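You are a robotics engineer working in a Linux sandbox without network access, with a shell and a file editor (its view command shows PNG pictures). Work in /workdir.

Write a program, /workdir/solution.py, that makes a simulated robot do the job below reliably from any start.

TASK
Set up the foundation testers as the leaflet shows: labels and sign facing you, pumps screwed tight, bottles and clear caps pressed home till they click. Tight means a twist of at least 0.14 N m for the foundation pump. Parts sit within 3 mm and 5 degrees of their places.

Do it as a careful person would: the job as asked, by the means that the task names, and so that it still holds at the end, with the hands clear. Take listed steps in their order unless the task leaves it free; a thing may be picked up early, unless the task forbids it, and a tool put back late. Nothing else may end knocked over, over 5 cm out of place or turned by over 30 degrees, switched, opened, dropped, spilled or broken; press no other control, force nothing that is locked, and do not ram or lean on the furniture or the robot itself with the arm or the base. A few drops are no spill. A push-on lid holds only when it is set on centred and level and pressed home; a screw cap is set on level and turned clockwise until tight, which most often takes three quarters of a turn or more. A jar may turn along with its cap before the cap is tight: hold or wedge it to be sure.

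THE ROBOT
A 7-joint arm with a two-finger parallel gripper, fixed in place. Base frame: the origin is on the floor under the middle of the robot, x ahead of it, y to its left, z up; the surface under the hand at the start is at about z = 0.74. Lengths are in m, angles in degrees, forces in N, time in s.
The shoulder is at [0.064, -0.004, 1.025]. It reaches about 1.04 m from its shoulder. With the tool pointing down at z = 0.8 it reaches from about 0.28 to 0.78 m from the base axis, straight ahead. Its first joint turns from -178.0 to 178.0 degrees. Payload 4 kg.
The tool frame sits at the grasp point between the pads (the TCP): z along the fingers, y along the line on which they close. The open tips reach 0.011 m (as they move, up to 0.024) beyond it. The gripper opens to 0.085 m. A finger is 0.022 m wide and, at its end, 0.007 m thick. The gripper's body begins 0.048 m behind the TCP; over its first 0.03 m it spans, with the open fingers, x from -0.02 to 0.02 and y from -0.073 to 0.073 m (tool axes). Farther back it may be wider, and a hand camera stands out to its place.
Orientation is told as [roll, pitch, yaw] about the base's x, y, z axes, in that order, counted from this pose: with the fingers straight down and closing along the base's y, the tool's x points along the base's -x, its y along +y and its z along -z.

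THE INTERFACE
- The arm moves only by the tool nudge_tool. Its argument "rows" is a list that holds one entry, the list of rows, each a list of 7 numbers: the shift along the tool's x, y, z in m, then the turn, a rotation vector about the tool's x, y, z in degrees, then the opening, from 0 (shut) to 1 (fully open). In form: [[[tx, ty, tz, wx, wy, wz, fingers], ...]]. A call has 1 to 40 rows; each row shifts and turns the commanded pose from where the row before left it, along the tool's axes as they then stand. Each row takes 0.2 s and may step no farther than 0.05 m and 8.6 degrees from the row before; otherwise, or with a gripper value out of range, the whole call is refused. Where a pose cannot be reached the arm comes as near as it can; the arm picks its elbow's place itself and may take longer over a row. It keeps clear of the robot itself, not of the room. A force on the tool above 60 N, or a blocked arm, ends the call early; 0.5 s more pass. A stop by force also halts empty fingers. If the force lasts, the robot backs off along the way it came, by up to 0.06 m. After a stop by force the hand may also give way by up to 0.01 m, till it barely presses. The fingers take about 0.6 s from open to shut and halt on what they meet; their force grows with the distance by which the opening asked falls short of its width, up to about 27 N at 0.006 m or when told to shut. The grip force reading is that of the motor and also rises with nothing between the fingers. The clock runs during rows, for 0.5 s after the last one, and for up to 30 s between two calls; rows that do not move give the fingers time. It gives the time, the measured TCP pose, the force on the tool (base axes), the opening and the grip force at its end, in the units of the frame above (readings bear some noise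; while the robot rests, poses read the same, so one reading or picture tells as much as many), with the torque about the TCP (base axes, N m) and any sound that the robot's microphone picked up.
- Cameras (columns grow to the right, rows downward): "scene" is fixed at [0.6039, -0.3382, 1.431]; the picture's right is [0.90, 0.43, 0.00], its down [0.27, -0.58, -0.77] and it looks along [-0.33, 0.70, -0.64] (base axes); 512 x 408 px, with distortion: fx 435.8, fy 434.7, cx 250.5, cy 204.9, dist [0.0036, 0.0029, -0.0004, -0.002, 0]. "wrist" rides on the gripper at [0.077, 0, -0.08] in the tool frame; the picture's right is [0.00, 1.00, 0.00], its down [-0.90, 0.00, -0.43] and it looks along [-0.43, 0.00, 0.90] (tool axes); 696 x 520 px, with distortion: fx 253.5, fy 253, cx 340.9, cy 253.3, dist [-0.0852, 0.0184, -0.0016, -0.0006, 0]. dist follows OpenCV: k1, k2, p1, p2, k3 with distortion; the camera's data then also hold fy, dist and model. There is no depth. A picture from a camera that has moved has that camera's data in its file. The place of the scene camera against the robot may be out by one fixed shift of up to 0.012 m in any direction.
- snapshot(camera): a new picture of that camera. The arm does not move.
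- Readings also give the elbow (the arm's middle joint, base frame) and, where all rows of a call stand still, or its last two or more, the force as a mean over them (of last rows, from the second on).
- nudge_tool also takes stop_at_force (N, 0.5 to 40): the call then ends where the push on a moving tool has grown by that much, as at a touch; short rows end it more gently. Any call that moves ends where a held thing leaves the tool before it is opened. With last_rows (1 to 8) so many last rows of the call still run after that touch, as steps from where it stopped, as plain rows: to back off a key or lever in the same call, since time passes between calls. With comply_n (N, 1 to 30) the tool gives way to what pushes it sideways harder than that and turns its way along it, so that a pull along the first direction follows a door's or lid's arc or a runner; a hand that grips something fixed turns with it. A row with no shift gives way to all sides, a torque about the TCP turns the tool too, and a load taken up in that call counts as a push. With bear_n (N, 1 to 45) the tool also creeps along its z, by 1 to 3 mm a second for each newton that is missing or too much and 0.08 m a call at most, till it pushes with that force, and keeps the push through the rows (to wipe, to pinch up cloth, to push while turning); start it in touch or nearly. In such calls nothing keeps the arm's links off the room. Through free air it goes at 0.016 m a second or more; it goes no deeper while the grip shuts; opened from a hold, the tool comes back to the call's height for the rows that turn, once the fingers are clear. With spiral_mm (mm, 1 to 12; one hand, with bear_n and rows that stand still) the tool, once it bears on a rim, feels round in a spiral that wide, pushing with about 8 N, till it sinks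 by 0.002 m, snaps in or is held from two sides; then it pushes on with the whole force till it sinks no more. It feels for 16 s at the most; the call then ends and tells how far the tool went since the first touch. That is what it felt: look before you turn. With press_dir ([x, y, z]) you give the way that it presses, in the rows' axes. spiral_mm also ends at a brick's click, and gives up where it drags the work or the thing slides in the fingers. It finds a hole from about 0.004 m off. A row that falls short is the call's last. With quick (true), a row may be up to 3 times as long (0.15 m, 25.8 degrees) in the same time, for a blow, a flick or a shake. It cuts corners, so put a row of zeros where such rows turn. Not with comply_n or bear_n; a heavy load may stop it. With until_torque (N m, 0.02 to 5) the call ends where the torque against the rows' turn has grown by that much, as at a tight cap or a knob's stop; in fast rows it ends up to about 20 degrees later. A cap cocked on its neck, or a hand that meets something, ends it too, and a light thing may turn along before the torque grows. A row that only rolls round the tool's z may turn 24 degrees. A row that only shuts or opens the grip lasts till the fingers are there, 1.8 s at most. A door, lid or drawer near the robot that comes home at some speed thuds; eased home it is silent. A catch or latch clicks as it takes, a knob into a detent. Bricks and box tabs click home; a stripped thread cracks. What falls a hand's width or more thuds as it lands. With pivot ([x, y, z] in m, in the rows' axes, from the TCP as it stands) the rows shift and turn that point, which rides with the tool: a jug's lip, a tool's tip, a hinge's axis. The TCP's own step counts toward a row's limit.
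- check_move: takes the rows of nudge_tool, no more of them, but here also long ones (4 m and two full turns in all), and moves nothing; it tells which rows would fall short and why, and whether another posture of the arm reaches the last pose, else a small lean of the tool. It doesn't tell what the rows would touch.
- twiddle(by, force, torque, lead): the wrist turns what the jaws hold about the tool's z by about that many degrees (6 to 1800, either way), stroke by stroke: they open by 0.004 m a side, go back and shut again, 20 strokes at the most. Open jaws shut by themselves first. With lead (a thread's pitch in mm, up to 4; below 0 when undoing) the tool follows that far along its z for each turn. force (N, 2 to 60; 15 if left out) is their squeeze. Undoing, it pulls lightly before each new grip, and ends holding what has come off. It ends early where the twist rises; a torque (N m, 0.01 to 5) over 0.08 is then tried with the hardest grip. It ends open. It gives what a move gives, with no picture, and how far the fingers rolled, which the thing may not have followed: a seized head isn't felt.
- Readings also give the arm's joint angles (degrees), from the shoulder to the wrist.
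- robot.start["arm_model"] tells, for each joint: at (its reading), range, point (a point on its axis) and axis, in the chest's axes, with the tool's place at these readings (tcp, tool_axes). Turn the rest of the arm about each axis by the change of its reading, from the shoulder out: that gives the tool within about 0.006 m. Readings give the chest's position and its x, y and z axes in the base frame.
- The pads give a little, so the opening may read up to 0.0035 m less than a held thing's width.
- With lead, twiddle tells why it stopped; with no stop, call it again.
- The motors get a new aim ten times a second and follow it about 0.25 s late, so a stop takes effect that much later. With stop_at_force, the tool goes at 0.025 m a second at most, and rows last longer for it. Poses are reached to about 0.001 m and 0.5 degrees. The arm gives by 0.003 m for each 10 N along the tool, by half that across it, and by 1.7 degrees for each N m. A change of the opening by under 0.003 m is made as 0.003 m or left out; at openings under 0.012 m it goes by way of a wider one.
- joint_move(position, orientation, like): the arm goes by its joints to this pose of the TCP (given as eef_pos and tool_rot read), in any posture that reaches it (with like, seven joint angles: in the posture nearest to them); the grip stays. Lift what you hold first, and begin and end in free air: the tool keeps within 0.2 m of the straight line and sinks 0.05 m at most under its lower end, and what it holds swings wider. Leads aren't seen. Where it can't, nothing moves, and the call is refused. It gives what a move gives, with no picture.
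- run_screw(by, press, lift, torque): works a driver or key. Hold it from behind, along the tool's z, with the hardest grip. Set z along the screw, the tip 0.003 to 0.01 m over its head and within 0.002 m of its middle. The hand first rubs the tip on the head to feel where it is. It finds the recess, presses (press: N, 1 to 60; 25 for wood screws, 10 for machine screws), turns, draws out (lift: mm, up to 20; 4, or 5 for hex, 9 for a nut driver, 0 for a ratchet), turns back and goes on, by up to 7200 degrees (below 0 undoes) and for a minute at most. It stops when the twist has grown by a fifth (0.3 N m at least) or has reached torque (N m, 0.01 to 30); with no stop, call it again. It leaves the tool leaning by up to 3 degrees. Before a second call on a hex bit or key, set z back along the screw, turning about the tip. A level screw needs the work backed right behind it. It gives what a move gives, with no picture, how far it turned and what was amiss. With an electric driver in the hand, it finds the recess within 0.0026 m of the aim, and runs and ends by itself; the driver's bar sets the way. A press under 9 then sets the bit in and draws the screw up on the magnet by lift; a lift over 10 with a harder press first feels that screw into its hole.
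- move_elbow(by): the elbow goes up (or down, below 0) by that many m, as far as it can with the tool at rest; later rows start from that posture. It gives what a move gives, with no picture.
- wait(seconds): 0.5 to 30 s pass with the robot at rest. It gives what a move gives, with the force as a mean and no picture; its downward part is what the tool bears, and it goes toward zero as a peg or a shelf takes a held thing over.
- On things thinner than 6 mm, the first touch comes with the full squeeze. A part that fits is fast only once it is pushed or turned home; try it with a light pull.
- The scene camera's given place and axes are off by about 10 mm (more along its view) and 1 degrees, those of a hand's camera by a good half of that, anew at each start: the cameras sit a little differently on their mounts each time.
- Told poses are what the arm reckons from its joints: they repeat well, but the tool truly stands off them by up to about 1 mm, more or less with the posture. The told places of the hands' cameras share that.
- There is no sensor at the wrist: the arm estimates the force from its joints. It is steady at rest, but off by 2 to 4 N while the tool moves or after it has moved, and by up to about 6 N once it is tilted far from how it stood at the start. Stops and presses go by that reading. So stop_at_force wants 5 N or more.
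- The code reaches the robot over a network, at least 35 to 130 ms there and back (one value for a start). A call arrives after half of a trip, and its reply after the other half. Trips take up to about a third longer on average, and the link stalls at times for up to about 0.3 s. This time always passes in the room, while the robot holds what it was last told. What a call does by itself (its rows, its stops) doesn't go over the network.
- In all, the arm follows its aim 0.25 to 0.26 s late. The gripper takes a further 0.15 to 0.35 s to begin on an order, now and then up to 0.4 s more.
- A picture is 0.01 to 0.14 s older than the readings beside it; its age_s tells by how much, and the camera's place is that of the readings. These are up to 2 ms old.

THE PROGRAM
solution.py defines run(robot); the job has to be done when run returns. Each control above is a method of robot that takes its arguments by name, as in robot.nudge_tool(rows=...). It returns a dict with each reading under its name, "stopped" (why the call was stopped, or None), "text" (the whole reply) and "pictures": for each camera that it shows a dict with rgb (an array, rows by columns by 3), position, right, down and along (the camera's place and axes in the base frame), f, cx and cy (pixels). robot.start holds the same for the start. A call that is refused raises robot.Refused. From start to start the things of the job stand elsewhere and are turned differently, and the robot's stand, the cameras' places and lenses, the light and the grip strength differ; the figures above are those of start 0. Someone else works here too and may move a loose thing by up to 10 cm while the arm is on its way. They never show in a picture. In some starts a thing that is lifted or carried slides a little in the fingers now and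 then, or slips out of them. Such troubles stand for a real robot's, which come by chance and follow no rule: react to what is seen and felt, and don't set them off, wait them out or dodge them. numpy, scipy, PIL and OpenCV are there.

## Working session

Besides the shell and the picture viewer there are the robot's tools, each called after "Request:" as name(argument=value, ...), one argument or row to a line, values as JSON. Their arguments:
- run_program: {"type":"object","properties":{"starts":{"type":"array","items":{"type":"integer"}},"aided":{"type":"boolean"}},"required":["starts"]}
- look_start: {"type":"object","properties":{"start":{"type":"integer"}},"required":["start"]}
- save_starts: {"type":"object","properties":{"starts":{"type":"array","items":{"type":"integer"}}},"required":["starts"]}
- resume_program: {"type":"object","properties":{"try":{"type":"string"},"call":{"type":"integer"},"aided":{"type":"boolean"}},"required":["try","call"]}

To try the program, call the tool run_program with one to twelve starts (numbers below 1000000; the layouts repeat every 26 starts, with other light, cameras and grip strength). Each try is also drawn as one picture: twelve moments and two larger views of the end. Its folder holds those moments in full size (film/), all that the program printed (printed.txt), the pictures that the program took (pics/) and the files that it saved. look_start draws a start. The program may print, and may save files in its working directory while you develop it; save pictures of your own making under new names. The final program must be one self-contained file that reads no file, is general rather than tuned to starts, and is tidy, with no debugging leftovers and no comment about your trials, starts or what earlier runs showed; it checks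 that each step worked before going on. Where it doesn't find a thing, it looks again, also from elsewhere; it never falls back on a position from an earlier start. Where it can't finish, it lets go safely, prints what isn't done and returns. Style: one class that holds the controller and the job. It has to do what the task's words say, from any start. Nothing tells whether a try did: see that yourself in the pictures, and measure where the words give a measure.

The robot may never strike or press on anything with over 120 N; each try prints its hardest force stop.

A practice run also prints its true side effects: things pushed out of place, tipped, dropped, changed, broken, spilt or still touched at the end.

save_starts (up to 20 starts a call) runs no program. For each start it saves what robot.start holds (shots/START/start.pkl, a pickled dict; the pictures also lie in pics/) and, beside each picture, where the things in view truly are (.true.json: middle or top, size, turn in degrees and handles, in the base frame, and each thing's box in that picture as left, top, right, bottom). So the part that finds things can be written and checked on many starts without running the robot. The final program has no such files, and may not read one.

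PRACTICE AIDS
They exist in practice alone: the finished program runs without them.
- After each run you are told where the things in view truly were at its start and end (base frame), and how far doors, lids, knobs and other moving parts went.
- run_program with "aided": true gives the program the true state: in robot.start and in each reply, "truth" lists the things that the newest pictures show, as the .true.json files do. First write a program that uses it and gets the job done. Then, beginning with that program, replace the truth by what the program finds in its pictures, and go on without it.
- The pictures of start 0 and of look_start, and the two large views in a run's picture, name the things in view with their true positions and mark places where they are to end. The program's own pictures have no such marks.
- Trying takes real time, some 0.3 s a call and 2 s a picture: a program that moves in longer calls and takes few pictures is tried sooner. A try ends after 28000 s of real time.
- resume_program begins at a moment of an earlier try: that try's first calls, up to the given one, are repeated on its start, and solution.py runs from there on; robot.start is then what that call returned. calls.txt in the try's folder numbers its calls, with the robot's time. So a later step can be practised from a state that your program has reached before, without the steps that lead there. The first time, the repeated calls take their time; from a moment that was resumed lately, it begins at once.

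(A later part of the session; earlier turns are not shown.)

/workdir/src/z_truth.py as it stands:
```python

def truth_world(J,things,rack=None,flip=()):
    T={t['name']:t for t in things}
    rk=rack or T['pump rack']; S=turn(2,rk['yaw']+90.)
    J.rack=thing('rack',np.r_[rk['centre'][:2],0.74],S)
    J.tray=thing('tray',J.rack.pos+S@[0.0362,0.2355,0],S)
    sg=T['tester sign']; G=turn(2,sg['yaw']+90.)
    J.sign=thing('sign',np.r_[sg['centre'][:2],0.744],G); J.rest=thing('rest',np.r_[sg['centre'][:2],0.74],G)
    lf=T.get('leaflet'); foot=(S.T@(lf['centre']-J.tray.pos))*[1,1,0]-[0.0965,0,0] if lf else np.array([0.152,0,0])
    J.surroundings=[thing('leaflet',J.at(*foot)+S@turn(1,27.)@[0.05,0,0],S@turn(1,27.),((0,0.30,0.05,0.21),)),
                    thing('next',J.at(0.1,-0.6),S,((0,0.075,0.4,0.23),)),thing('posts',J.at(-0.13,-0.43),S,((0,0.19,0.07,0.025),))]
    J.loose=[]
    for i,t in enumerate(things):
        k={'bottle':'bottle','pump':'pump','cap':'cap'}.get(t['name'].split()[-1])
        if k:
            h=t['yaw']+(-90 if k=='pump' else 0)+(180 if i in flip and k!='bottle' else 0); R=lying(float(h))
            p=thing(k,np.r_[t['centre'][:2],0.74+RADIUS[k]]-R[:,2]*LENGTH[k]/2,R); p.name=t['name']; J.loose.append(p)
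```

```bash
cd /workdir && ls -la . src runs | head -100 && cat build.sh && wc -l src/*
```

```text
.:
total 248
drwxr-xr-x  8 agent agent  4096 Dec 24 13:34 .
drwxr-xr-x 22 root  root   4096 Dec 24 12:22 ..
-rw-r--r--  1 agent agent 45534 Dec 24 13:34 all
-rw-r--r--  1 agent agent  1537 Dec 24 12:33 ba.py
-rwxr-xr-x  1 agent agent   289 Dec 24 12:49 build.sh
-rw-r--r--  1 agent agent  1562 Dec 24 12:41 cal008.pkl
-rw-r--r--  1 agent agent  1174 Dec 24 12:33 cam.py
-rw-r--r--  1 agent agent  1356 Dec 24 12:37 coarse.py
-rw-r--r--  1 agent agent   176 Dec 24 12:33 corr0.npy
-rw-r--r--  1 agent agent  6726 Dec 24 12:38 dev.py
-rw-r--r--  1 agent agent  1140 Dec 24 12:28 explore1.py
-rw-r--r--  1 agent agent  1294 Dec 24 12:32 explore2.py
-rw-r--r--  1 agent agent  1013 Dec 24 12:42 explore3.py
-rw-r--r--  1 agent agent  2640 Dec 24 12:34 fit0.py
-rw-r--r--  1 agent agent   963 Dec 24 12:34 fit1.py
-rw-r--r--  1 agent agent   539 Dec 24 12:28 mont.py
-rw-r--r--  1 agent agent   848 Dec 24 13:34 off.py
-rw-r--r--  1 agent agent  1351 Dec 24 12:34 ortho.py
-rw-r--r--  1 agent agent  3877 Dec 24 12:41 p1.py
drwxr-xr-x  2 agent agent  4096 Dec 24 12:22 pics
-rwxr-xr-x  1 agent agent   274 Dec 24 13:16 pp.sh
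drwxr-xr-x 34 agent agent  4096 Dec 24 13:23 runs
drwxr-xr-x 28 agent agent  4096 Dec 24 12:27 shots
-rw-r--r--  1 agent agent 33479 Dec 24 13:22 solution.py
drwxr-xr-x  2 agent agent  4096 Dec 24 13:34 src
drwxr-xr-x  3 agent agent  4096 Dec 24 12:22 start0
-rw-r--r--  1 agent agent  1778 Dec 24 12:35 start0.pkl
-rw-r--r--  1 agent agent  1085 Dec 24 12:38 survey.py
-rw-r--r--  1 agent agent  1204 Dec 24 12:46 t.py
-rw-r--r--  1 agent agent   579 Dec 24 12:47 t2.py
-rw-r--r--  1 agent agent  1000 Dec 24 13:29 t3.py
-rw-r--r--  1 agent agent   831 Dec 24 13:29 t4.py
-rw-r--r--  1 agent agent  1734 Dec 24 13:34 t5.py
-rw-r--r--  1 agent agent   232 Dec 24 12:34 tray0.npy
drwxr-xr-x  2 agent agent  4096 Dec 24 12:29 v
-rw-r--r--  1 agent agent  1312 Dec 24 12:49 x1.py
-rw-r--r--  1 agent agent  1431 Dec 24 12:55 x2.py
-rw-r--r--  1 agent agent   308 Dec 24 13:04 x3.py
-rw-r--r--  1 agent agent  1520 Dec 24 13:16 x4.py
-rw-r--r--  1 agent agent  1632 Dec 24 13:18 x5.py
-rw-r--r--  1 agent agent  1741 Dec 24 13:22 x6.py

runs:
total 136
drwxr-xr-x 34 agent agent 4096 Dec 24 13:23 .
drwxr-xr-x  8 agent agent 4096 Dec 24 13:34 ..
drwxr-xr-x  3 agent agent 4096 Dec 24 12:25 002_start1
drwxr-xr-x  4 agent agent 4096 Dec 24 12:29 004_start0
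drwxr-xr-x  4 agent agent 4096 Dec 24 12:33 005_start0
drwxr-xr-x  4 agent agent 4096 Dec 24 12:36 006_start0
drwxr-xr-x  4 agent agent 4096 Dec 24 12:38 007_start0
drwxr-xr-x  4 agent agent 4096 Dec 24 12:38 007_start1
drwxr-xr-x  4 agent agent 4096 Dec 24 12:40 008_start0
drwxr-xr-x  4 agent agent 4096 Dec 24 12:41 008_start1
drwxr-xr-x  4 agent agent 4096 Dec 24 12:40 008_start14
drwxr-xr-x  4 agent agent 4096 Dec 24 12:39 008_start16
drwxr-xr-x  4 agent agent 4096 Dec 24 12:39 008_start2
drwxr-xr-x  4 agent agent 4096 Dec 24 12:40 008_start20
drwxr-xr-x  4 agent agent 4096 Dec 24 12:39 008_start22
drwxr-xr-x  4 agent agent 4096 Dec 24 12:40 008_start25
drwxr-xr-x  4 agent agent 4096 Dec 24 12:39 008_start7
drwxr-xr-x  4 agent agent 4096 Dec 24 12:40 008_start9
drwxr-xr-x  4 agent agent 4096 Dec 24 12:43 009_start0
drwxr-xr-x  4 agent agent 4096 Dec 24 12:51 010_start0
drwxr-xr-x  3 agent agent 4096 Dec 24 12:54 011_start0
drwxr-xr-x  3 agent agent 4096 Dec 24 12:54 012_start0
drwxr-xr-x  4 agent agent 4096 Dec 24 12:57 013_start0
drwxr-xr-x  4 agent agent 4096 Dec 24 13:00 014_start0
drwxr-xr-x  4 agent agent 4096 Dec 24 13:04 015_start0
drwxr-xr-x  4 agent agent 4096 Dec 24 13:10 016_start0
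drwxr-xr-x  4 agent agent 4096 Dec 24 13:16 017_start0
drwxr-xr-x  4 agent agent 4096 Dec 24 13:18 018_start0
drwxr-xr-x  4 agent agent 4096 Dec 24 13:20 019_start0
drwxr-xr-x  4 agent agent 4096 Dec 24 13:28 020_start13
drwxr-xr-x  4 agent agent 4096 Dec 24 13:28 020_start15
drwxr-xr-x  4 agent agent 4096 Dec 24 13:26 020_start18
drwxr-xr-x  4 agent agent 4096 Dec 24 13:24 020_start2
drwxr-xr-x  4 agent agent 4096 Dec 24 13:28 020_start6

src:
total 68
drwxr-xr-x 2 agent agent  4096 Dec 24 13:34 .
drwxr-xr-x 8 agent agent  4096 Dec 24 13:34 ..
-rw-r--r-- 1 agent agent  6817 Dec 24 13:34 a_head.py
-rw-r--r-- 1 agent agent  6080 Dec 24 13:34 b_geom.py
-rw-r--r-- 1 agent agent 14122 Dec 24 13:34 c_motion.py
-rw-r--r-- 1 agent agent  7152 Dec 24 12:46 d_plan.py
-rw-r--r-- 1 agent agent 10219 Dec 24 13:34 e_see.py
-rw-r--r-- 1 agent agent  2987 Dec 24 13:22 y_dev.py
-rw-r--r-- 1 agent agent  1144 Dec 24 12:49 z_truth.py
#!/bin/bash
# usage: build.sh main.py  (dev)   |  build.sh (final)
cd /workdir
if [ -n "$1" ]; then cat src/[a-x]_*.py src/y_dev.py src/z_truth.py "$1" > solution.py; else cat src/[a-x]_*.py src/final_run.txt > solution.py; fi
python3 -c "import ast;ast.parse(open('solution.py').read())"
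  158 src/a_head.py
  116 src/b_geom.py
  268 src/c_motion.py
  124 src/d_plan.py
  167 src/e_see.py
   51 src/y_dev.py
   17 src/z_truth.py
  901 total
```

```bash
cd /workdir && cat src/a_head.py src/b_geom.py
```

```text
"""Set up the foundation testers: bottles into the tray, pumps on, clear caps on, sign in."""
from itertools import permutations, product
from types import SimpleNamespace as Record

import cv2
import numpy as np
from scipy.ndimage import gaussian_filter1d
from scipy.optimize import least_squares
from scipy.spatial.transform import Rotation

TABLE_Z = 0.74
UP = np.array([0.0, 0.0, 1.0])

# The hand. Lengths are in m, angles in degrees.
FINGERS_DOWN = np.diag([-1.0, 1.0, -1.0])
FULL_OPENING = 0.085
TIP = 0.0238                    # how far the nearly shut tips reach beyond the TCP
CAMERA = np.array([0.077, 0.0, -0.08])
JOINT_AXES = ((2, 1), (1, 1), (2, -1), (1, 1), (2, -1), (1, 1), (2, -1))
ELBOW_SWINGS = (0, -20, 20, -40, 40, -60, 60)

# Each thing is a stack of pieces on its own z: (from, to, half x, half y); half y None is round.
SHAPES = {
    "bottle": ((0, 0.0665, 0.018, 0.018), (0.0665, 0.081, 0.009, None)),
    "pump": ((0, 0.043, 0.002, None), (0.043, 0.053, 0.004, None),
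             (0.053, 0.073, 0.013, None), (0.073, 0.090, 0.0083, None)),
    "cap": ((0, 0.041, 0.016, None),),
    "tray": ((0, 0.030, 0.0428, 0.1047),),
    "rack": ((0, 0.062, 0.085, 0.030),),
    "rest": ((0, 0.026, 0.026, 0.090),),
    "sign": ((0, 0.160, 0.0015, 0.080),),
    "leaflet": ((0, 0.300, 0.050, 0.210),),
}
LEAFLET_FOOT = ((0, 0.03, 0.03, 0.210),)
LEAFLET_LEAN = 27
REST_FLOOR = 0.004
RADIUS = {"bottle": 0.018, "pump": 0.013, "cap": 0.016}
LENGTH = {"bottle": 0.081, "pump": 0.090, "cap": 0.041}
COLLAR = 0.053                  # the collar's lower rim above the end of the dip tube

# The tray's frame: origin under its middle, x away from the robot, y to the left.
POCKETS = {"ivory": (-0.011, 0.066), "honey": (-0.011, 0.0), "mocha": (-0.011, -0.066)}
SLOT_X = 0.031
RACK_HOLES = (-0.055, 0.0, 0.055)
RACK_SPOTS = (-0.055, -0.028, 0.0, 0.028, 0.055)

# Grips on a lying part: (height on the part, width there, rolls about its axis, cost).
# The first one serves to stand it up, the others only to get it out of a tight spot.
HOLDS = {
    "bottle": ((0.050, 0.036, (0,), 0), (0.033, 0.036, (0, 8, -8), 0), (0.014, 0.036, (0, 8, -8), 1),
               (0.080, 0.018, (0, 15, -15, 28, -28), 3)),
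    "pump": ((0.065, 0.026, (0, 10, -10), 0), (0.063, 0.026, (0, 18, -18), 0),
             (0.028, 0.004, (0, 15, -15, 28, -28), 3), (0.086, 0.019, (0, 12, -12, 22, -22), 4)),
    "cap": ((0.026, 0.032, (0, 10, -10), 0), (0.020, 0.032, (0, 12, -12, 22, -22), 0)),
}
# Grips from above on a standing part: (height of the finger tips on the part, width there).
TOP_HOLDS = {"bottle": (0.040, 0.036), "pump": (0.056, 0.026), "cap": (0.018, 0.032)}
RISES = (0, 0.012, 0.028, 0.048, 0.07)

# The map of the table, and what is looked for in it: (kind, standing, how solid it looks).
CELL = 0.002
MAP_HEIGHT = 0.014
FOOTPRINTS = (("bottle", False, 1), ("pump", False, 1), ("cap", False, 0.55), ("bottle", True, 1), ("cap", True, 0.55))
HAND_ROW = 355                  # below this row the hand's camera sees only the hand


def turn(axis, degrees):
    """Rotation matrices about x, y or z (0, 1, 2), for one angle or an array of them."""
    angle = np.radians(degrees)
    i, j = (axis + 1) % 3, (axis + 2) % 3
    matrix = np.zeros(np.shape(angle) + (3, 3))
    matrix[..., axis, axis] = 1
    matrix[..., i, i] = matrix[..., j, j] = np.cos(angle)
    matrix[..., j, i] = np.sin(angle)
    matrix[..., i, j] = -np.sin(angle)
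    return matrix


def apply(matrix, vector):
    return np.einsum("...ij,...j->...i", matrix, vector)


def unit(vector):
    return vector / np.maximum(np.linalg.norm(vector, axis=-1, keepdims=True), 1e-12)


def wrap(degrees, period=360):
    return (degrees + period / 2) % period - period / 2


def bearing(vector):
    return np.degrees(np.arctan2(vector[..., 1], vector[..., 0]))


def angle_between(first, second):
    return np.degrees(Rotation.from_matrix(first.T @ second).magnitude())


def lying(heading):
    """The axes of a part that lies with its top toward this heading: x is then down."""
    return turn(2, heading) @ turn(1, 90)


def thing(kind, pos, rot, shape=None):
    return Record(kind=kind, pos=np.array(pos, float), rot=rot, shape=shape or SHAPES[kind])


def middle(item):
    return item.pos + item.rot[:, 2] * item.shape[-1][1] / 2


def distance_to(item, points):
    """The signed distance of points from a thing's surface."""
    local = (points - item.pos) @ item.rot
    nearest = np.inf
    for low, high, half_x, half_y in item.shape:
        along = np.abs(local[..., 2] - (low + high) / 2) - (high - low) / 2
        if half_y is None:
            sides = [np.hypot(local[..., 0], local[..., 1]) - half_x, along]
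        else:
            sides = [np.abs(local[..., 0]) - half_x, np.abs(local[..., 1]) - half_y, along]
        outside = np.sqrt(sum(np.maximum(side, 0) ** 2 for side in sides))
        nearest = np.minimum(nearest, outside + np.minimum(np.maximum.reduce(sides), 0))
    return nearest


def corners(piece, count=24):
    """Points whose convex hull is one piece of a thing, in the thing's frame."""
    low, high, half_x, half_y = piece
    if half_y is None:
        angles = np.arange(count) * 2 * np.pi / count
        ring = half_x * np.c_[np.cos(angles), np.sin(angles)]
    else:
        ring = np.array([(1, 1), (-1, 1), (-1, -1), (1, -1)]) * (half_x, half_y)
    return np.array([(x, y, z) for z in (low, high) for x, y in ring])


def hand_balls(opening):
    """Balls (x, y, z, radius) in the tool frame that cover the fingers, and the rest of the hand."""
    half = opening / 2
    tip = np.sqrt(0.05715 ** 2 - (half - 0.0049) ** 2) - 0.032
    pad = [(x, half + 0.004, tip - z, 0.004)
           for x in (-0.007, 0, 0.007) for z in (0.004, 0.010, 0.016, 0.022, 0.028, 0.034)]
    pad += [(x, half + y, tip - z, 0) for x in (-0.011, 0.011) for y in (0, 0.0075) for z in (0, 0.012)]
    links = [(x, half + y, tip - z, 0.008) for x in (-0.008, 0.008)
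             for y, z in ((0.009, 0.044), (0.017, 0.048), (0.025, 0.052))]
    knuckle = np.array([0.0555 + 0.22 * min(half, 0.03), -0.064 - 0.54 * half])
    outer = np.linspace((half + 0.025, tip - 0.052), knuckle, 6)[1:]
    links += [(x, y, z, 0.009) for x in (-0.006, 0.006) for y, z in outer]
    links += [(x, (half + 0.021) / 2, (tip - 0.122) / 2, 0.008) for x in (-0.012, 0.012)]
    side = np.array(pad + links)
    body = [(0, y, -0.069, 0.022) for y in (-0.025, 0, 0.025)]
    body += [(0, 0, -0.108, 0.044), (0, 0, -0.135, 0.046), (0, 0, -0.31, 0.065)]
    body += [(0, 0, z, 0.052) for z in (-0.17, -0.205, -0.24, -0.275)]
    body += [(0.08, y, -0.09, 0.028) for y in (-0.01, 0.01)] + [(0.055, 0, -0.11, 0.025)]
    body += [(0.062, y, -0.16, 0.028) for y in (-0.03, 0, 0.03)]
    return np.vstack([side, side * (1, -1, 1, 1)]), np.array(body)



def in_line_of_sight(item, origin, points):
    """Whether the rays from the origin through the points meet a thing."""
    start, way = (origin - item.pos) @ item.rot, (points - origin) @ item.rot + 1e-12
    met = np.zeros(points.shape[:-1], bool)
    for low, high, half_x, half_y in item.shape:
        spans = [(2, low, high)] + ([(0, -half_x, half_x), (1, -half_y, half_y)] if half_y else [])
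        ends = [((a - start[axis]) / way[..., axis], (b - start[axis]) / way[..., axis]) for axis, a, b in spans]
        if half_y is None:
            square, mixed = (way[..., :2] ** 2).sum(-1), way[..., :2] @ start[:2]
            root = np.sqrt(np.maximum(mixed ** 2 - square * (start[:2] @ start[:2] - half_x ** 2), 0))
            ends.append(((-mixed - root) / square, (-mixed + root) / square))
        enters = np.maximum.reduce([np.minimum(*pair) for pair in ends])
        leaves = np.minimum.reduce([np.maximum(*pair) for pair in ends])
        met |= leaves > np.maximum(enters, 0)
    return met


def grown(item, margin):
    shape = [(low - margin, high + margin, half_x + margin, half_y and half_y + margin)
             for low, high, half_x, half_y in item.shape]
    return thing(item.kind, item.pos, item.rot, shape)


def reverse(part):
    """Turn a part end for end where it is."""
    centre = middle(part)
    part.rot = part.rot @ turn(0, 180)
    part.pos = centre - part.rot[:, 2] * LENGTH[part.kind] / 2


def make_view(picture, mount_error):
    """A picture with its camera; its blueness tells the table from what lies on it."""
    smooth = cv2.GaussianBlur(picture["rgb"].astype(np.float32), (0, 0), 0.7)
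    left, _, right = np.linalg.svd(np.array([picture[axis] for axis in ("right", "down", "along")]).T)
    view = Record(rgb=picture["rgb"].astype(np.float32), told=(np.array(picture["position"]), left @ right),
                  blueness=np.log((smooth[..., 2] + 12) / (smooth[..., 0] + 12)),
                  focal=np.array([picture["f"], picture["fy"]]), centre=np.array([picture["cx"], picture["cy"]]),
                  dist=picture["dist"], hidden=np.zeros(smooth.shape[:2], np.float32))
    return remount(view, mount_error)


def remount(view, error):
    pos, rot = view.told
    view.pos, view.rot = pos + rot @ error[:3], rot @ Rotation.from_rotvec(error[3:]).as_matrix()
    return view


def project(view, points):
    """Pixels of points; those far out of the camera's field land far out of the picture."""
    local = (points - view.pos) @ view.rot
    depth = np.maximum(local[..., 2], 1e-3)
    x, y = local[..., 0] / depth, local[..., 1] / depth
    r2 = x * x + y * y
    k1, k2, p1, p2, k3 = view.dist
    gain = np.where(r2 < 4, 1 + r2 * (k1 + r2 * (k2 + r2 * k3)), 1)
    x, y, r2 = (np.clip(value, -9, 9) for value in (x, y, r2))
    bent = [x * gain + 2 * p1 * x * y + p2 * (r2 + 2 * x * x), y * gain + 2 * p2 * x * y + p1 * (r2 + 2 * y * y)]
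    return np.stack(bent, -1) * view.focal + view.centre


def sample(view, image, pixels):
    """An image's values at a grid of pixels; NaN off the picture and where the hand is in the way."""
    pixels = pixels.astype(np.float32)
    values = cv2.remap(image, pixels, None, cv2.INTER_LINEAR)
    values[cv2.remap(view.hidden, pixels, None, cv2.INTER_LINEAR, borderValue=1) > 0] = np.nan
    return values


def outline(view, item, spacing=4):
    """Points on the outline of a thing's pieces as a camera sees it, its direction and outward normal."""
    found = []
    for piece in item.shape:
        points = corners(piece) @ item.rot.T + item.pos
        sight = unit(points.mean(0) - view.pos)
        across = unit(np.cross(sight, view.rot[:, 1] + 0.01 * view.rot[:, 0]))
        rays = (points - view.pos) @ np.c_[across, np.cross(sight, across), sight]
        if rays[:, 2].min() < 0.01:
            continue
        hull = cv2.convexHull((rays[:, :2] / rays[:, 2:]).astype(np.float32), returnPoints=False)[:, 0]
        for a, b in zip(points[hull], points[np.roll(hull, -1)]):
            count = int(np.linalg.norm(b - a) * view.focal[0] / np.linalg.norm(a - view.pos) / spacing) + 1
            normal = unit(np.cross(b - a, a - view.pos))
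            normal *= np.sign(normal @ (a - points.mean(0)))
            found += [(a + (b - a) * (i + 0.5) / count, unit(b - a), normal) for i in range(count)]
    return np.array(found).reshape(-1, 3, 3).transpose(1, 0, 2)


def find_steps(view, image, pixels, normals, reach):
    """Where along the normals, within so many pixels, an image rises most, and how steeply."""
    offsets = np.arange(-reach - 2, reach + 2.01, 0.5)
    profiles = sample(view, image, pixels[:, None] + offsets[:, None] * normals[:, None])
    slopes = 2 * gaussian_filter1d(np.nan_to_num(profiles), 1.6, axis=1, order=1)
    peak = slopes[:, 4:-4].argmax(1) + 4
    before, top, after = (slopes[np.arange(len(peak)), peak + step] for step in (-1, 0, 1))
    shift = np.clip(0.5 * (before - after) / np.minimum(before - 2 * top + after, -1e-9), -1, 1)
    return offsets[peak] + 0.5 * shift, np.where(np.isfinite(profiles).all(1), top, np.nan)


def match(evidence, item, headings, rim):
    """How well a thing's footprint, with a free rim round it, fits a map, and at which heading."""
    hull = np.vstack([corners(piece, 8) for piece in item.shape]) @ item.rot.T + item.pos
    span = int((np.hypot(hull[:, 0], hull[:, 1]).max() + rim) / CELL) + 1
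    steps = np.arange(-span, span + 1) * CELL
    cells = np.stack(np.meshgrid(steps, steps, [MAP_HEIGHT], indexing="ij"), -1)[:, :, 0]
    best, heading = np.full(evidence.shape, -1.0), np.zeros(evidence.shape)
    for angle in headings:
        distance = distance_to(item, cells @ turn(2, angle))
        inside = np.clip(0.5 - distance / CELL, 0, 1)
        around = (1 - inside) * (distance < rim)
        kernel = 0.6 * inside / inside.sum() - 0.4 * around / around.sum()
        score = cv2.filter2D(evidence, -1, kernel.astype(np.float32), borderType=cv2.BORDER_CONSTANT)
        heading[score > best] = angle
        best = np.maximum(best, score)
    return best, heading
```

```bash
cd /workdir && cat src/c_motion.py src/d_plan.py
```

```text
class TesterJob:
    """The arm's controller, what it knows of the table, and the job."""

    def __init__(self, robot):
        self.robot = robot
        self.take_reading(robot.start)
        self.aim_pos, self.aim_rot = self.pos.copy(), self.rot.copy()
        self.opening = FULL_OPENING
        self.learn_arm(robot.start)
        self.mount_error = np.zeros(6)
        self.table_blueness = None
        self.table = self.tray = self.rack = self.rest = self.sign = None
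        self.surroundings = []
        self.loose = []
        self.fitted = []
        self.load = None

    # ---------------------------------------------------------------- kinematics

    def learn_arm(self, start):
        """Fold the arm's model back to zero angles, where its axes lie along y and z."""
        model = start["arm_model"]
        self.limits = np.array(model["range"])
        chest_rot, chest = np.array(start["chest axes"]).T, np.array(start["chest position"])
        points = np.array(model["point"] + [model["tcp"]]) @ chest_rot.T + chest
        self.root = points[0]
        self.links = []
        rot = np.eye(3)
        for joint, (axis, sense) in enumerate(JOINT_AXES):
            rot = rot @ turn(axis, sense * model["at"][joint])
            self.links.append(rot.T @ (points[joint + 1] - points[joint]))
        self.flange = rot.T @ chest_rot @ np.array(model["tool_axes"]).T

    def forward(self, angles):
        """The tool's position and axes, and the joints' places, for joint angles (..., 7)."""
        rot = np.eye(3)
        places = [np.broadcast_to(self.root, angles.shape[:-1] + (3,))]
        for joint, (axis, sense) in enumerate(JOINT_AXES):
            rot = rot @ turn(axis, sense * angles[..., joint])
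            places.append(places[-1] + rot @ self.links[joint])
        return places[-1], rot @ self.flange, places

    def inverse(self, pos, rot):
        """Joint angles (..., postures, 7) for tool poses; NaN where a posture cannot reach."""
        links = self.links
        hand = (rot @ self.flange.T)[..., None, :, :]
        wrist = pos[..., None, :] - hand @ (links[5] + links[6]) - self.root - links[0] * UP
        swing = np.array(ELBOW_SWINGS, float)
        upper, lower = links[1] * (1, 0, 1) + links[2], links[3] + links[4]
        offset = links[0][1] + links[1][1]
        sideways = offset + upper[1] + lower[1]
        lengths = np.hypot(upper[0], upper[2]), np.hypot(lower[0], lower[2])
        skew = np.degrees(np.arctan2(lower[0], lower[2]) - np.arctan2(upper[0], upper[2]))
        with np.errstate(invalid="ignore"):
            for _ in range(2):
                span = (wrist ** 2).sum(-1) + offset ** 2 - 2 * offset * sideways - (upper[1] + lower[1]) ** 2
                cosine = (span - lengths[0] ** 2 - lengths[1] ** 2) / (2 * lengths[0] * lengths[1])
                bend = np.degrees(np.arccos(cosine)) - skew
                arm = apply(turn(2, -swing), upper + turn(1, bend) @ lower)
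                sideways = offset + arm[..., 1]
            ahead = np.sqrt(wrist[..., 0] ** 2 + wrist[..., 1] ** 2 - sideways ** 2)
            slew = bearing(wrist) - np.degrees(np.arctan2(sideways, ahead))
            lift = np.degrees(np.arctan2(ahead, wrist[..., 2]) - np.arctan2(arm[..., 0], arm[..., 2]))
            forearm = turn(2, slew) @ turn(1, lift) @ turn(2, -swing) @ turn(1, bend)
            left = np.swapaxes(forearm, -1, -2) @ hand
            roll = -bearing(left[..., :, 2])
            pitch = np.degrees(np.arccos(np.clip(left[..., 2, 2], -1, 1)))
            spin = -np.degrees(np.arctan2(left[..., 2, 1], -left[..., 2, 0]))
            angles = np.stack([slew, lift, swing + 0 * slew, bend, roll, pitch, spin], -1)
            flipped = angles * (1, 1, 1, 1, 1, -1, 1) + (0, 0, 0, 0, 180, 0, 180)
            return wrap(np.concatenate([angles, flipped], -2))

    def strain(self, angles):
        """How awkward postures are: near a joint's limit, a straight wrist or a swung elbow."""
        room = np.minimum(angles - self.limits[:, 0], self.limits[:, 1] - angles)
        least = np.array([10, 6, 10, 5, 10, 5, 10])
        cost = (np.clip(1 - (room - least) / 20, 0, 1) ** 2).sum(-1) * 2
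        cost += 3 * np.clip(1 - np.abs(angles[..., 5]) / 25, 0, 1)
        cost += 3 * np.clip(1 - (angles[..., 3] - 12) / 20, 0, 1)
        cost += np.abs(angles[..., 2]) / 50 + np.abs(angles[..., 4]) / 200
        return np.where((room > least).all(-1) & (angles[..., 3] > 12), cost, np.inf)

    # ---------------------------------------------------------------- keeping clear

    def obstacles(self, *leaving_out):
        items = [self.tray, self.rack, self.rest, self.sign] + self.surroundings + self.loose + self.fitted
        skipped = leaving_out + (self.load and self.load.item,)
        return [item for item in items if item is not None and not any(item is other for other in skipped)]

    @staticmethod
    def gap(centres, radii, obstacles):
        """The least distance from the obstacles of each set of balls (sets, balls, 3)."""
        least = np.full(len(centres), 0.05)
        low, high = (centres - radii[:, None]).min(1), (centres + radii[:, None]).max(1)
        for item in obstacles:
            hull = np.vstack([corners(piece, 8) for piece in item.shape]) @ item.rot.T + item.pos
            near = ((low < hull.max(0) + 0.05) & (high > hull.min(0) - 0.05)).all(1)
            if near.any():
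                least[near] = np.minimum(least[near], (distance_to(item, centres[near]) - radii).min(1))
        return least

    def ball_gap(self, pos, rot, balls, obstacles, floor=0.0):
        """The gap that balls which ride with the tool leave to the obstacles and the table."""
        centres = pos[:, None] + np.einsum("nij,bj->nbi", rot, balls[:, :3])
        height = (centres[..., 2] - balls[:, 3]).min(1) - TABLE_Z
        return np.minimum(self.gap(centres, balls[:, 3], obstacles), height + floor)

    def arm_gap(self, angles, obstacles):
        places = self.forward(angles)[2]
        shares = np.linspace(0, 1, 6)[:, None]
        centres = places[3][:, None] * shares + places[5][:, None] * (1 - shares)
        height = centres[..., 2].min(1) - 0.055 - TABLE_Z
        return np.minimum(self.gap(centres, np.full(6, 0.055), obstacles), height)

    @staticmethod
    def load_balls(load):
        """Balls in the tool frame that cover a held thing."""
        balls = []
        for low, high, half_x, half_y in load.item.shape:
            radius = max(0.01, half_x * (1.4 if half_y else 1))
            reach = max(0, (half_y or 0) - radius)
            balls += [(0, y, z, radius) for z in np.linspace(low + 0.004, high - 0.004, 5)
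                      for y in np.unique(np.linspace(-reach, reach, 9))]
        balls = np.array(balls)
        return np.c_[balls[:, :3] @ load.rot.T + load.pos, balls[:, 3]]

    def rate(self, pos, rot, rises, opening, obstacles):
        """Rate tool poses that are reached straight from above, by way of these heights.

        Gives each pose's cost (inf if it cannot be done) and the posture at its highest point.
        """
        path = pos[:, None] + np.multiply.outer(rises, UP)
        angles = self.inverse(path[:, [0, -1]], rot[:, None])
        with np.errstate(invalid="ignore"):
            costs = self.strain(angles).max(1) + np.abs(angles[:, 1] - self.angles).max(-1) / 400
            costs[~(np.abs(angles[:, 0] - angles[:, 1]).max(-1) < 40)] = np.inf
        best = costs.argmin(1)
        index = np.arange(len(pos))
        cost, angles = costs[index, best], angles[index, :, best]
        fingers, body = hand_balls(opening)
        gap = np.full(len(pos), 0.05)
        for step in range(len(rises)):
            live = np.isfinite(cost) & (gap > 0.001)
            if live.any():
                at = path[live, step], rot[live]
                gap[live] = np.minimum.reduce([
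                    gap[live], self.ball_gap(*at, fingers, obstacles, floor=0.02),
                    self.ball_gap(*at, body, obstacles) + 0.002])
        live = np.isfinite(cost) & (gap > 0.001)
        if live.any():
            gap[live] = np.minimum(gap[live], self.arm_gap(angles[live, 0], obstacles) - 0.01)
        cost = cost + 6 * np.clip(1 - gap / 0.012, 0, 1) ** 2
        return np.where(gap > 0.001, cost, np.inf), angles[:, 1]

    # ---------------------------------------------------------------- moving

    def take_reading(self, reply):
        self.reply = reply
        self.pos = np.array(reply["eef_pos"])
        self.rot = Rotation.from_euler("xyz", reply["tool_rot"], degrees=True).as_matrix() @ FINGERS_DOWN
        self.angles = np.array(reply["joint angles"])
        self.width = reply["width"]
        self.force = np.array(reply["contact_force"])
        return reply

    def send(self, rows, **options):
        """Run rows; after a stop or a press the aim is where the tool stands."""
        rows = [[float(value) for value in row] + [self.opening / FULL_OPENING] for row in rows]
        for first in range(0, len(rows), 40):
            reply = self.take_reading(self.robot.nudge_tool(rows=[rows[first:first + 40]], **options))
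            if reply["stopped"] or "bear_n" in options:
                self.aim_pos, self.aim_rot = self.pos.copy(), self.rot.copy()
                break
        return reply

    def move(self, pos, rot=None, step=0.03, **options):
        """Go in a straight line."""
        rot = self.aim_rot if rot is None else rot
        twist = Rotation.from_matrix(self.aim_rot.T @ rot).as_rotvec(degrees=True)
        shift = pos - self.aim_pos
        count = int(max(1, np.ceil(np.linalg.norm(shift) / step), np.ceil(np.linalg.norm(twist) / 8)))
        rows = []
        for row in range(count):
            axes = self.aim_rot @ Rotation.from_rotvec(twist * row / count, degrees=True).as_matrix()
            rows.append(np.r_[axes.T @ shift, twist] / count)
        self.aim_pos, self.aim_rot = np.array(pos), rot
        return self.send(rows, **options)

    def rise(self, height, **options):
        return self.move(self.aim_pos + height * UP, **options)

    def settle(self, pos, rot=None, within=0.0004):
        """Go to a pose, then take out what the joints' friction leaves over."""
        self.move(pos, rot, step=0.015)
        for _ in range(4):
            miss = (pos - self.pos) * (1, 1, 0)
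            if np.linalg.norm(miss) < within or np.linalg.norm(miss) > 0.004:
                break
            self.move(self.aim_pos + 0.7 * miss)

    def set_opening(self, opening):
        self.opening = float(np.clip(opening, 0, FULL_OPENING))
        self.send([np.zeros(6)] * 2)

    def is_clear(self, waypoints):
        """Whether going by the joints through these postures keeps clear of everything."""
        path = np.vstack([np.linspace(a, b, 2 + int(np.abs(b - a).max() / 3))
                          for a, b in zip(waypoints, waypoints[1:])])
        pos, rot, _ = self.forward(path)
        balls = np.vstack(hand_balls(max(self.opening, self.width)))
        if self.load:
            balls = np.vstack([balls, self.load_balls(self.load)])
        obstacles = self.obstacles()
        gap = np.minimum(self.ball_gap(pos, rot, balls, obstacles), self.arm_gap(path, obstacles))
        from_start, to_end = (np.linalg.norm(pos - pos[end], axis=1) for end in (0, -1))
        wanted = np.minimum.reduce([gap[0] - 0.003 + 0.2 * from_start, gap[-1] - 0.003 + 0.2 * to_end])
        return (gap >= np.minimum(wanted, 0.02)).all()

    def raised(self, angles, height):
        """A posture like this one with the tool higher, drawn in where the reach asks for it."""
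        if not height:
            return angles
        pos, rot, _ = self.forward(angles)
        inward = unit((self.root - pos) * (1, 1, 0))
        for shift in (0, 0.04, -0.04, 0.08):
            options = self.inverse(pos + height * UP + shift * inward, rot)
            change = np.where(np.isfinite(self.strain(options)), np.abs(options - angles).max(-1), np.inf)
            if change.min() < 60:
                return options[change.argmin()]
        return None

    def route(self, goal):
        """Postures that lead from here to the goal posture, as low as is safe."""
        heights = (0, 0.03, 0.06, 0.1, 0.15, 0.2)
        for here, there, between in sorted(product(heights, heights, (0, 0.06, 0.15)), key=sum):
            first, last = self.raised(self.angles, here), self.raised(goal, there)
            if first is None or last is None:
                continue
            halfway = self.raised((first + last) / 2, between)
            if halfway is None:
                continue
            stops = [self.angles] + [first] * (here > 0) + [halfway] * (between > 0) + [last] * (there > 0) + [goal]
            if self.is_clear(stops):
                return stops
        return None

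    def travel(self, pos, rot, posture):
        """Go through free air to a pose, ending in the given posture."""
        stops = self.route(posture)
        if stops is None:
            raise RuntimeError("no clear way for the arm")
        legs = []
        for a, b in zip(stops, stops[1:]):
            count = int(np.ceil(max(np.abs(b - a)[:6].max() / 40, abs(b[6] - a[6]) / 120, 0.01)))
            legs += list(np.linspace(a, b, count + 1)[1:])
        for angles in legs:
            self.aim_pos, self.aim_rot = (pos, rot) if angles is legs[-1] else self.forward(angles)[:2]
            told = Rotation.from_matrix(self.aim_rot @ FINGERS_DOWN).as_euler("xyz", degrees=True)
            try:
                self.take_reading(self.robot.joint_move(
                    position=self.aim_pos.tolist(), orientation=told.tolist(), like=angles.tolist()))
            except self.robot.Refused as refusal:
                self.aim_pos, self.aim_rot = self.pos.copy(), self.rot.copy()
                raise RuntimeError(f"the arm refused a move: {refusal}")
            if self.reply["stopped"]:
                self.aim_pos, self.aim_rot = self.pos.copy(), self.rot.copy()
                raise RuntimeError(f"the arm was stopped on its way: {self.reply['stopped']}")

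    # ---------------------------------------------------------------- choosing grips and places

    def at(self, x, y, z=0.0):
        """A point given in the tray's frame."""
        return self.tray.pos + self.tray.rot @ (x, y, z)

    @staticmethod
    def lying_grip(part_pos, part_rot, hold, opening, lean, roll, spin):
        """The tool's poses on lying parts, leaning toward their top, and how deep the tips go."""
        frame = turn(2, bearing(part_rot[..., 2]))
        rot = frame @ turn(0, roll) @ turn(1, lean) @ turn(2, spin) @ FINGERS_DOWN
        point = part_pos + part_rot[..., 2] * hold
        lean, roll = np.radians(lean), np.radians(roll)
        room = point[..., 2] - TABLE_Z - 0.0025 - (opening / 2 + 0.008) * np.abs(np.sin(roll))
        depth = np.minimum((room / np.cos(roll) - 0.011 * np.abs(np.sin(lean))) / np.cos(lean), 0.012)
        return point + (depth - TIP)[..., None] * rot[..., 2], rot, depth

    def grips(self, part, holds, leans):
        """The ways to take a lying part, best first."""
        found = []
        obstacles = self.obstacles()
        for (hold, width, rolls, extra), slack in product(holds, (0.02, 0.011, 0.006)):
            lean, roll, spin = np.array(list(product(leans, rolls, (0, 180))), float).T
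            opening = max(width + slack, 0.013)
            pos, rot, depth = self.lying_grip(part.pos, part.rot, hold, opening, lean, roll, spin)
            cost, postures = self.rate(pos, rot, RISES, opening, obstacles)
            shut = self.ball_gap(pos, rot, hand_balls(width)[0], [part], floor=1.0)
            cost += extra + np.abs(roll) / 12 + np.clip(0.006 - depth, 0, 1) * 300
            for i in np.flatnonzero(np.isfinite(cost) & (depth > 0.0025) & (shut > -0.002)):
                found.append(Record(cost=cost[i], pos=pos[i], rot=rot[i], posture=postures[i], lean=lean[i],
                                    hold=hold, width=width, opening=opening))
        return sorted(found, key=lambda grip: grip.cost)

    def top_grip(self, part, spins, depth=None):
        """The best way to take a standing part from above, with the tool's x at one of these turns."""
        height, width = TOP_HOLDS[part.kind]
        rot = turn(2, np.array(spins, float)) @ turn(2, 180) @ FINGERS_DOWN
        pos = np.tile(part.pos + (height + TIP) * UP, (len(rot), 1))
        found = []
        for slack in (0.02, 0.011, 0.006):
            cost, postures = self.rate(pos, rot, RISES, width + slack, self.obstacles())
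            found += [Record(cost=cost[i], pos=pos[i], rot=rot[i], posture=postures[i], lean=0,
                             hold=height, width=width, opening=width + slack)
                      for i in np.flatnonzero(np.isfinite(cost))]
        return sorted(found, key=lambda grip: grip.cost)

    @staticmethod
    def in_hand(part, pos, rot):
        """Where a part sits in the frame of a tool at this pose."""
        return Record(item=part, pos=rot.T @ (part.pos - pos), rot=rot.T @ part.rot)

    def best_release(self, load, part_pos, part_rot, opening, rises=RISES, extra=0.0):
        """Of these poses for a held part, the one that the hand reaches best, or None."""
        rot = part_rot @ load.rot.T
        pos = part_pos - rot @ load.pos
        cost, postures = self.rate(pos, rot, rises, opening, self.obstacles(load.item))
        cost = cost + extra
        if not np.isfinite(cost).any():
            return None
        i = cost.argmin()
        return Record(cost=cost[i], pos=pos[i], rot=rot[i], posture=postures[i], opening=opening,
                      part_pos=part_pos[i], part_rot=part_rot[i], hover=rises[-1])

    def stand_release(self, load, width):
        """Where and how to stand a held part on the pump rack."""
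        pump = load.item.kind == "pump"
        along = RACK_HOLES if pump else RACK_SPOTS
        top = self.rack.shape[0][1]
        places = [self.rack.pos + self.rack.rot @ (x, 0, top - COLLAR * pump) for x in along]
        places = [place for place in places
                  if all(np.linalg.norm((middle(other) - place)[:2]) > 0.05 for other in self.loose
                         if other is not load.item and middle(other)[2] > TABLE_Z + 0.045)]
        if not places:
            return None
        spins = np.arange(0, 360, 15.0)
        return self.best_release(load, np.repeat(places, len(spins), 0), np.tile(turn(2, spins), (len(places), 1, 1)),
                                 width + 0.018, rises=RISES if pump else RISES[:-1])

    def plan_righting(self, part):
        """A leaning grip on a lying part from which the hand can also stand it up, or None."""
        best = None
        releases = {}
        for grip in self.grips(part, HOLDS[part.kind][:1], (30, 37, 45, 52, 60)):
            load = self.in_hand(part, grip.pos, grip.rot)
            key = grip.lean, load.rot[0, 2] > 0
            if key not in releases:
                releases[key] = self.stand_release(load, grip.width)
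            if releases[key]:
                grip.cost += releases[key].cost + abs(grip.lean - 45) / 20
                if best is None or grip.cost < best.cost:
                    best = grip
        return best

    def open_places(self, part):
        """Lying poses on the open table where a leaning grip on this part would be easy."""
        x, y, heading = np.array(list(product(np.arange(-0.17, -0.07, 0.03), np.arange(-0.15, 0.26, 0.03),
                                              range(0, 360, 20)))).T
        rot = lying(heading)
        centre = self.tray.pos + np.c_[x, y, np.full(len(x), RADIUS[part.kind])] @ self.tray.rot.T
        pos = centre - rot[..., 2] * LENGTH[part.kind] / 2
        obstacles = self.obstacles(part)
        spine = np.c_[np.zeros((5, 2)), np.linspace(0, LENGTH[part.kind], 5), np.full(5, RADIUS[part.kind])]
        room = self.ball_gap(pos, rot, spine, obstacles, floor=1.0)
        pos, rot, room = pos[room > 0.008], rot[room > 0.008], room[room > 0.008]
        hold, width = HOLDS[part.kind][0][:2]
        grip_pos, grip_rot, _ = self.lying_grip(pos, rot, hold, width + 0.02, 45.0, 0.0, 0.0)
        cost = self.rate(grip_pos, grip_rot, RISES, width + 0.02, obstacles)[0]
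        cost += 2 * np.clip(1 - room / 0.03, 0, 1) + 2 * np.linalg.norm(pos - part.pos, axis=1)
        order = [i for i in np.argsort(cost)[:80] if np.isfinite(cost[i])]
        return pos[order], rot[order], cost[order]

    def plan_shift(self, part):
        """A grip on a lying part and a release that lays it down in the open, or None."""
        grips = self.grips(part, HOLDS[part.kind], (0, 12, -12, 25, -25, 37, -37, 50, -50))
        pos, rot, extra = self.open_places(part)
        best = None
        for grip in sorted(grips, key=lambda grip: grip.cost + abs(grip.lean) / 40)[:6 if len(pos) else 0]:
            release = self.best_release(self.in_hand(part, grip.pos, grip.rot), pos, rot, grip.opening, extra=extra)
            if release:
                total = grip.cost + abs(grip.lean) / 40 + release.cost / 2
                if best is None or total < best[0]:
                    best = total, grip, release
        return best and best[1:]
```

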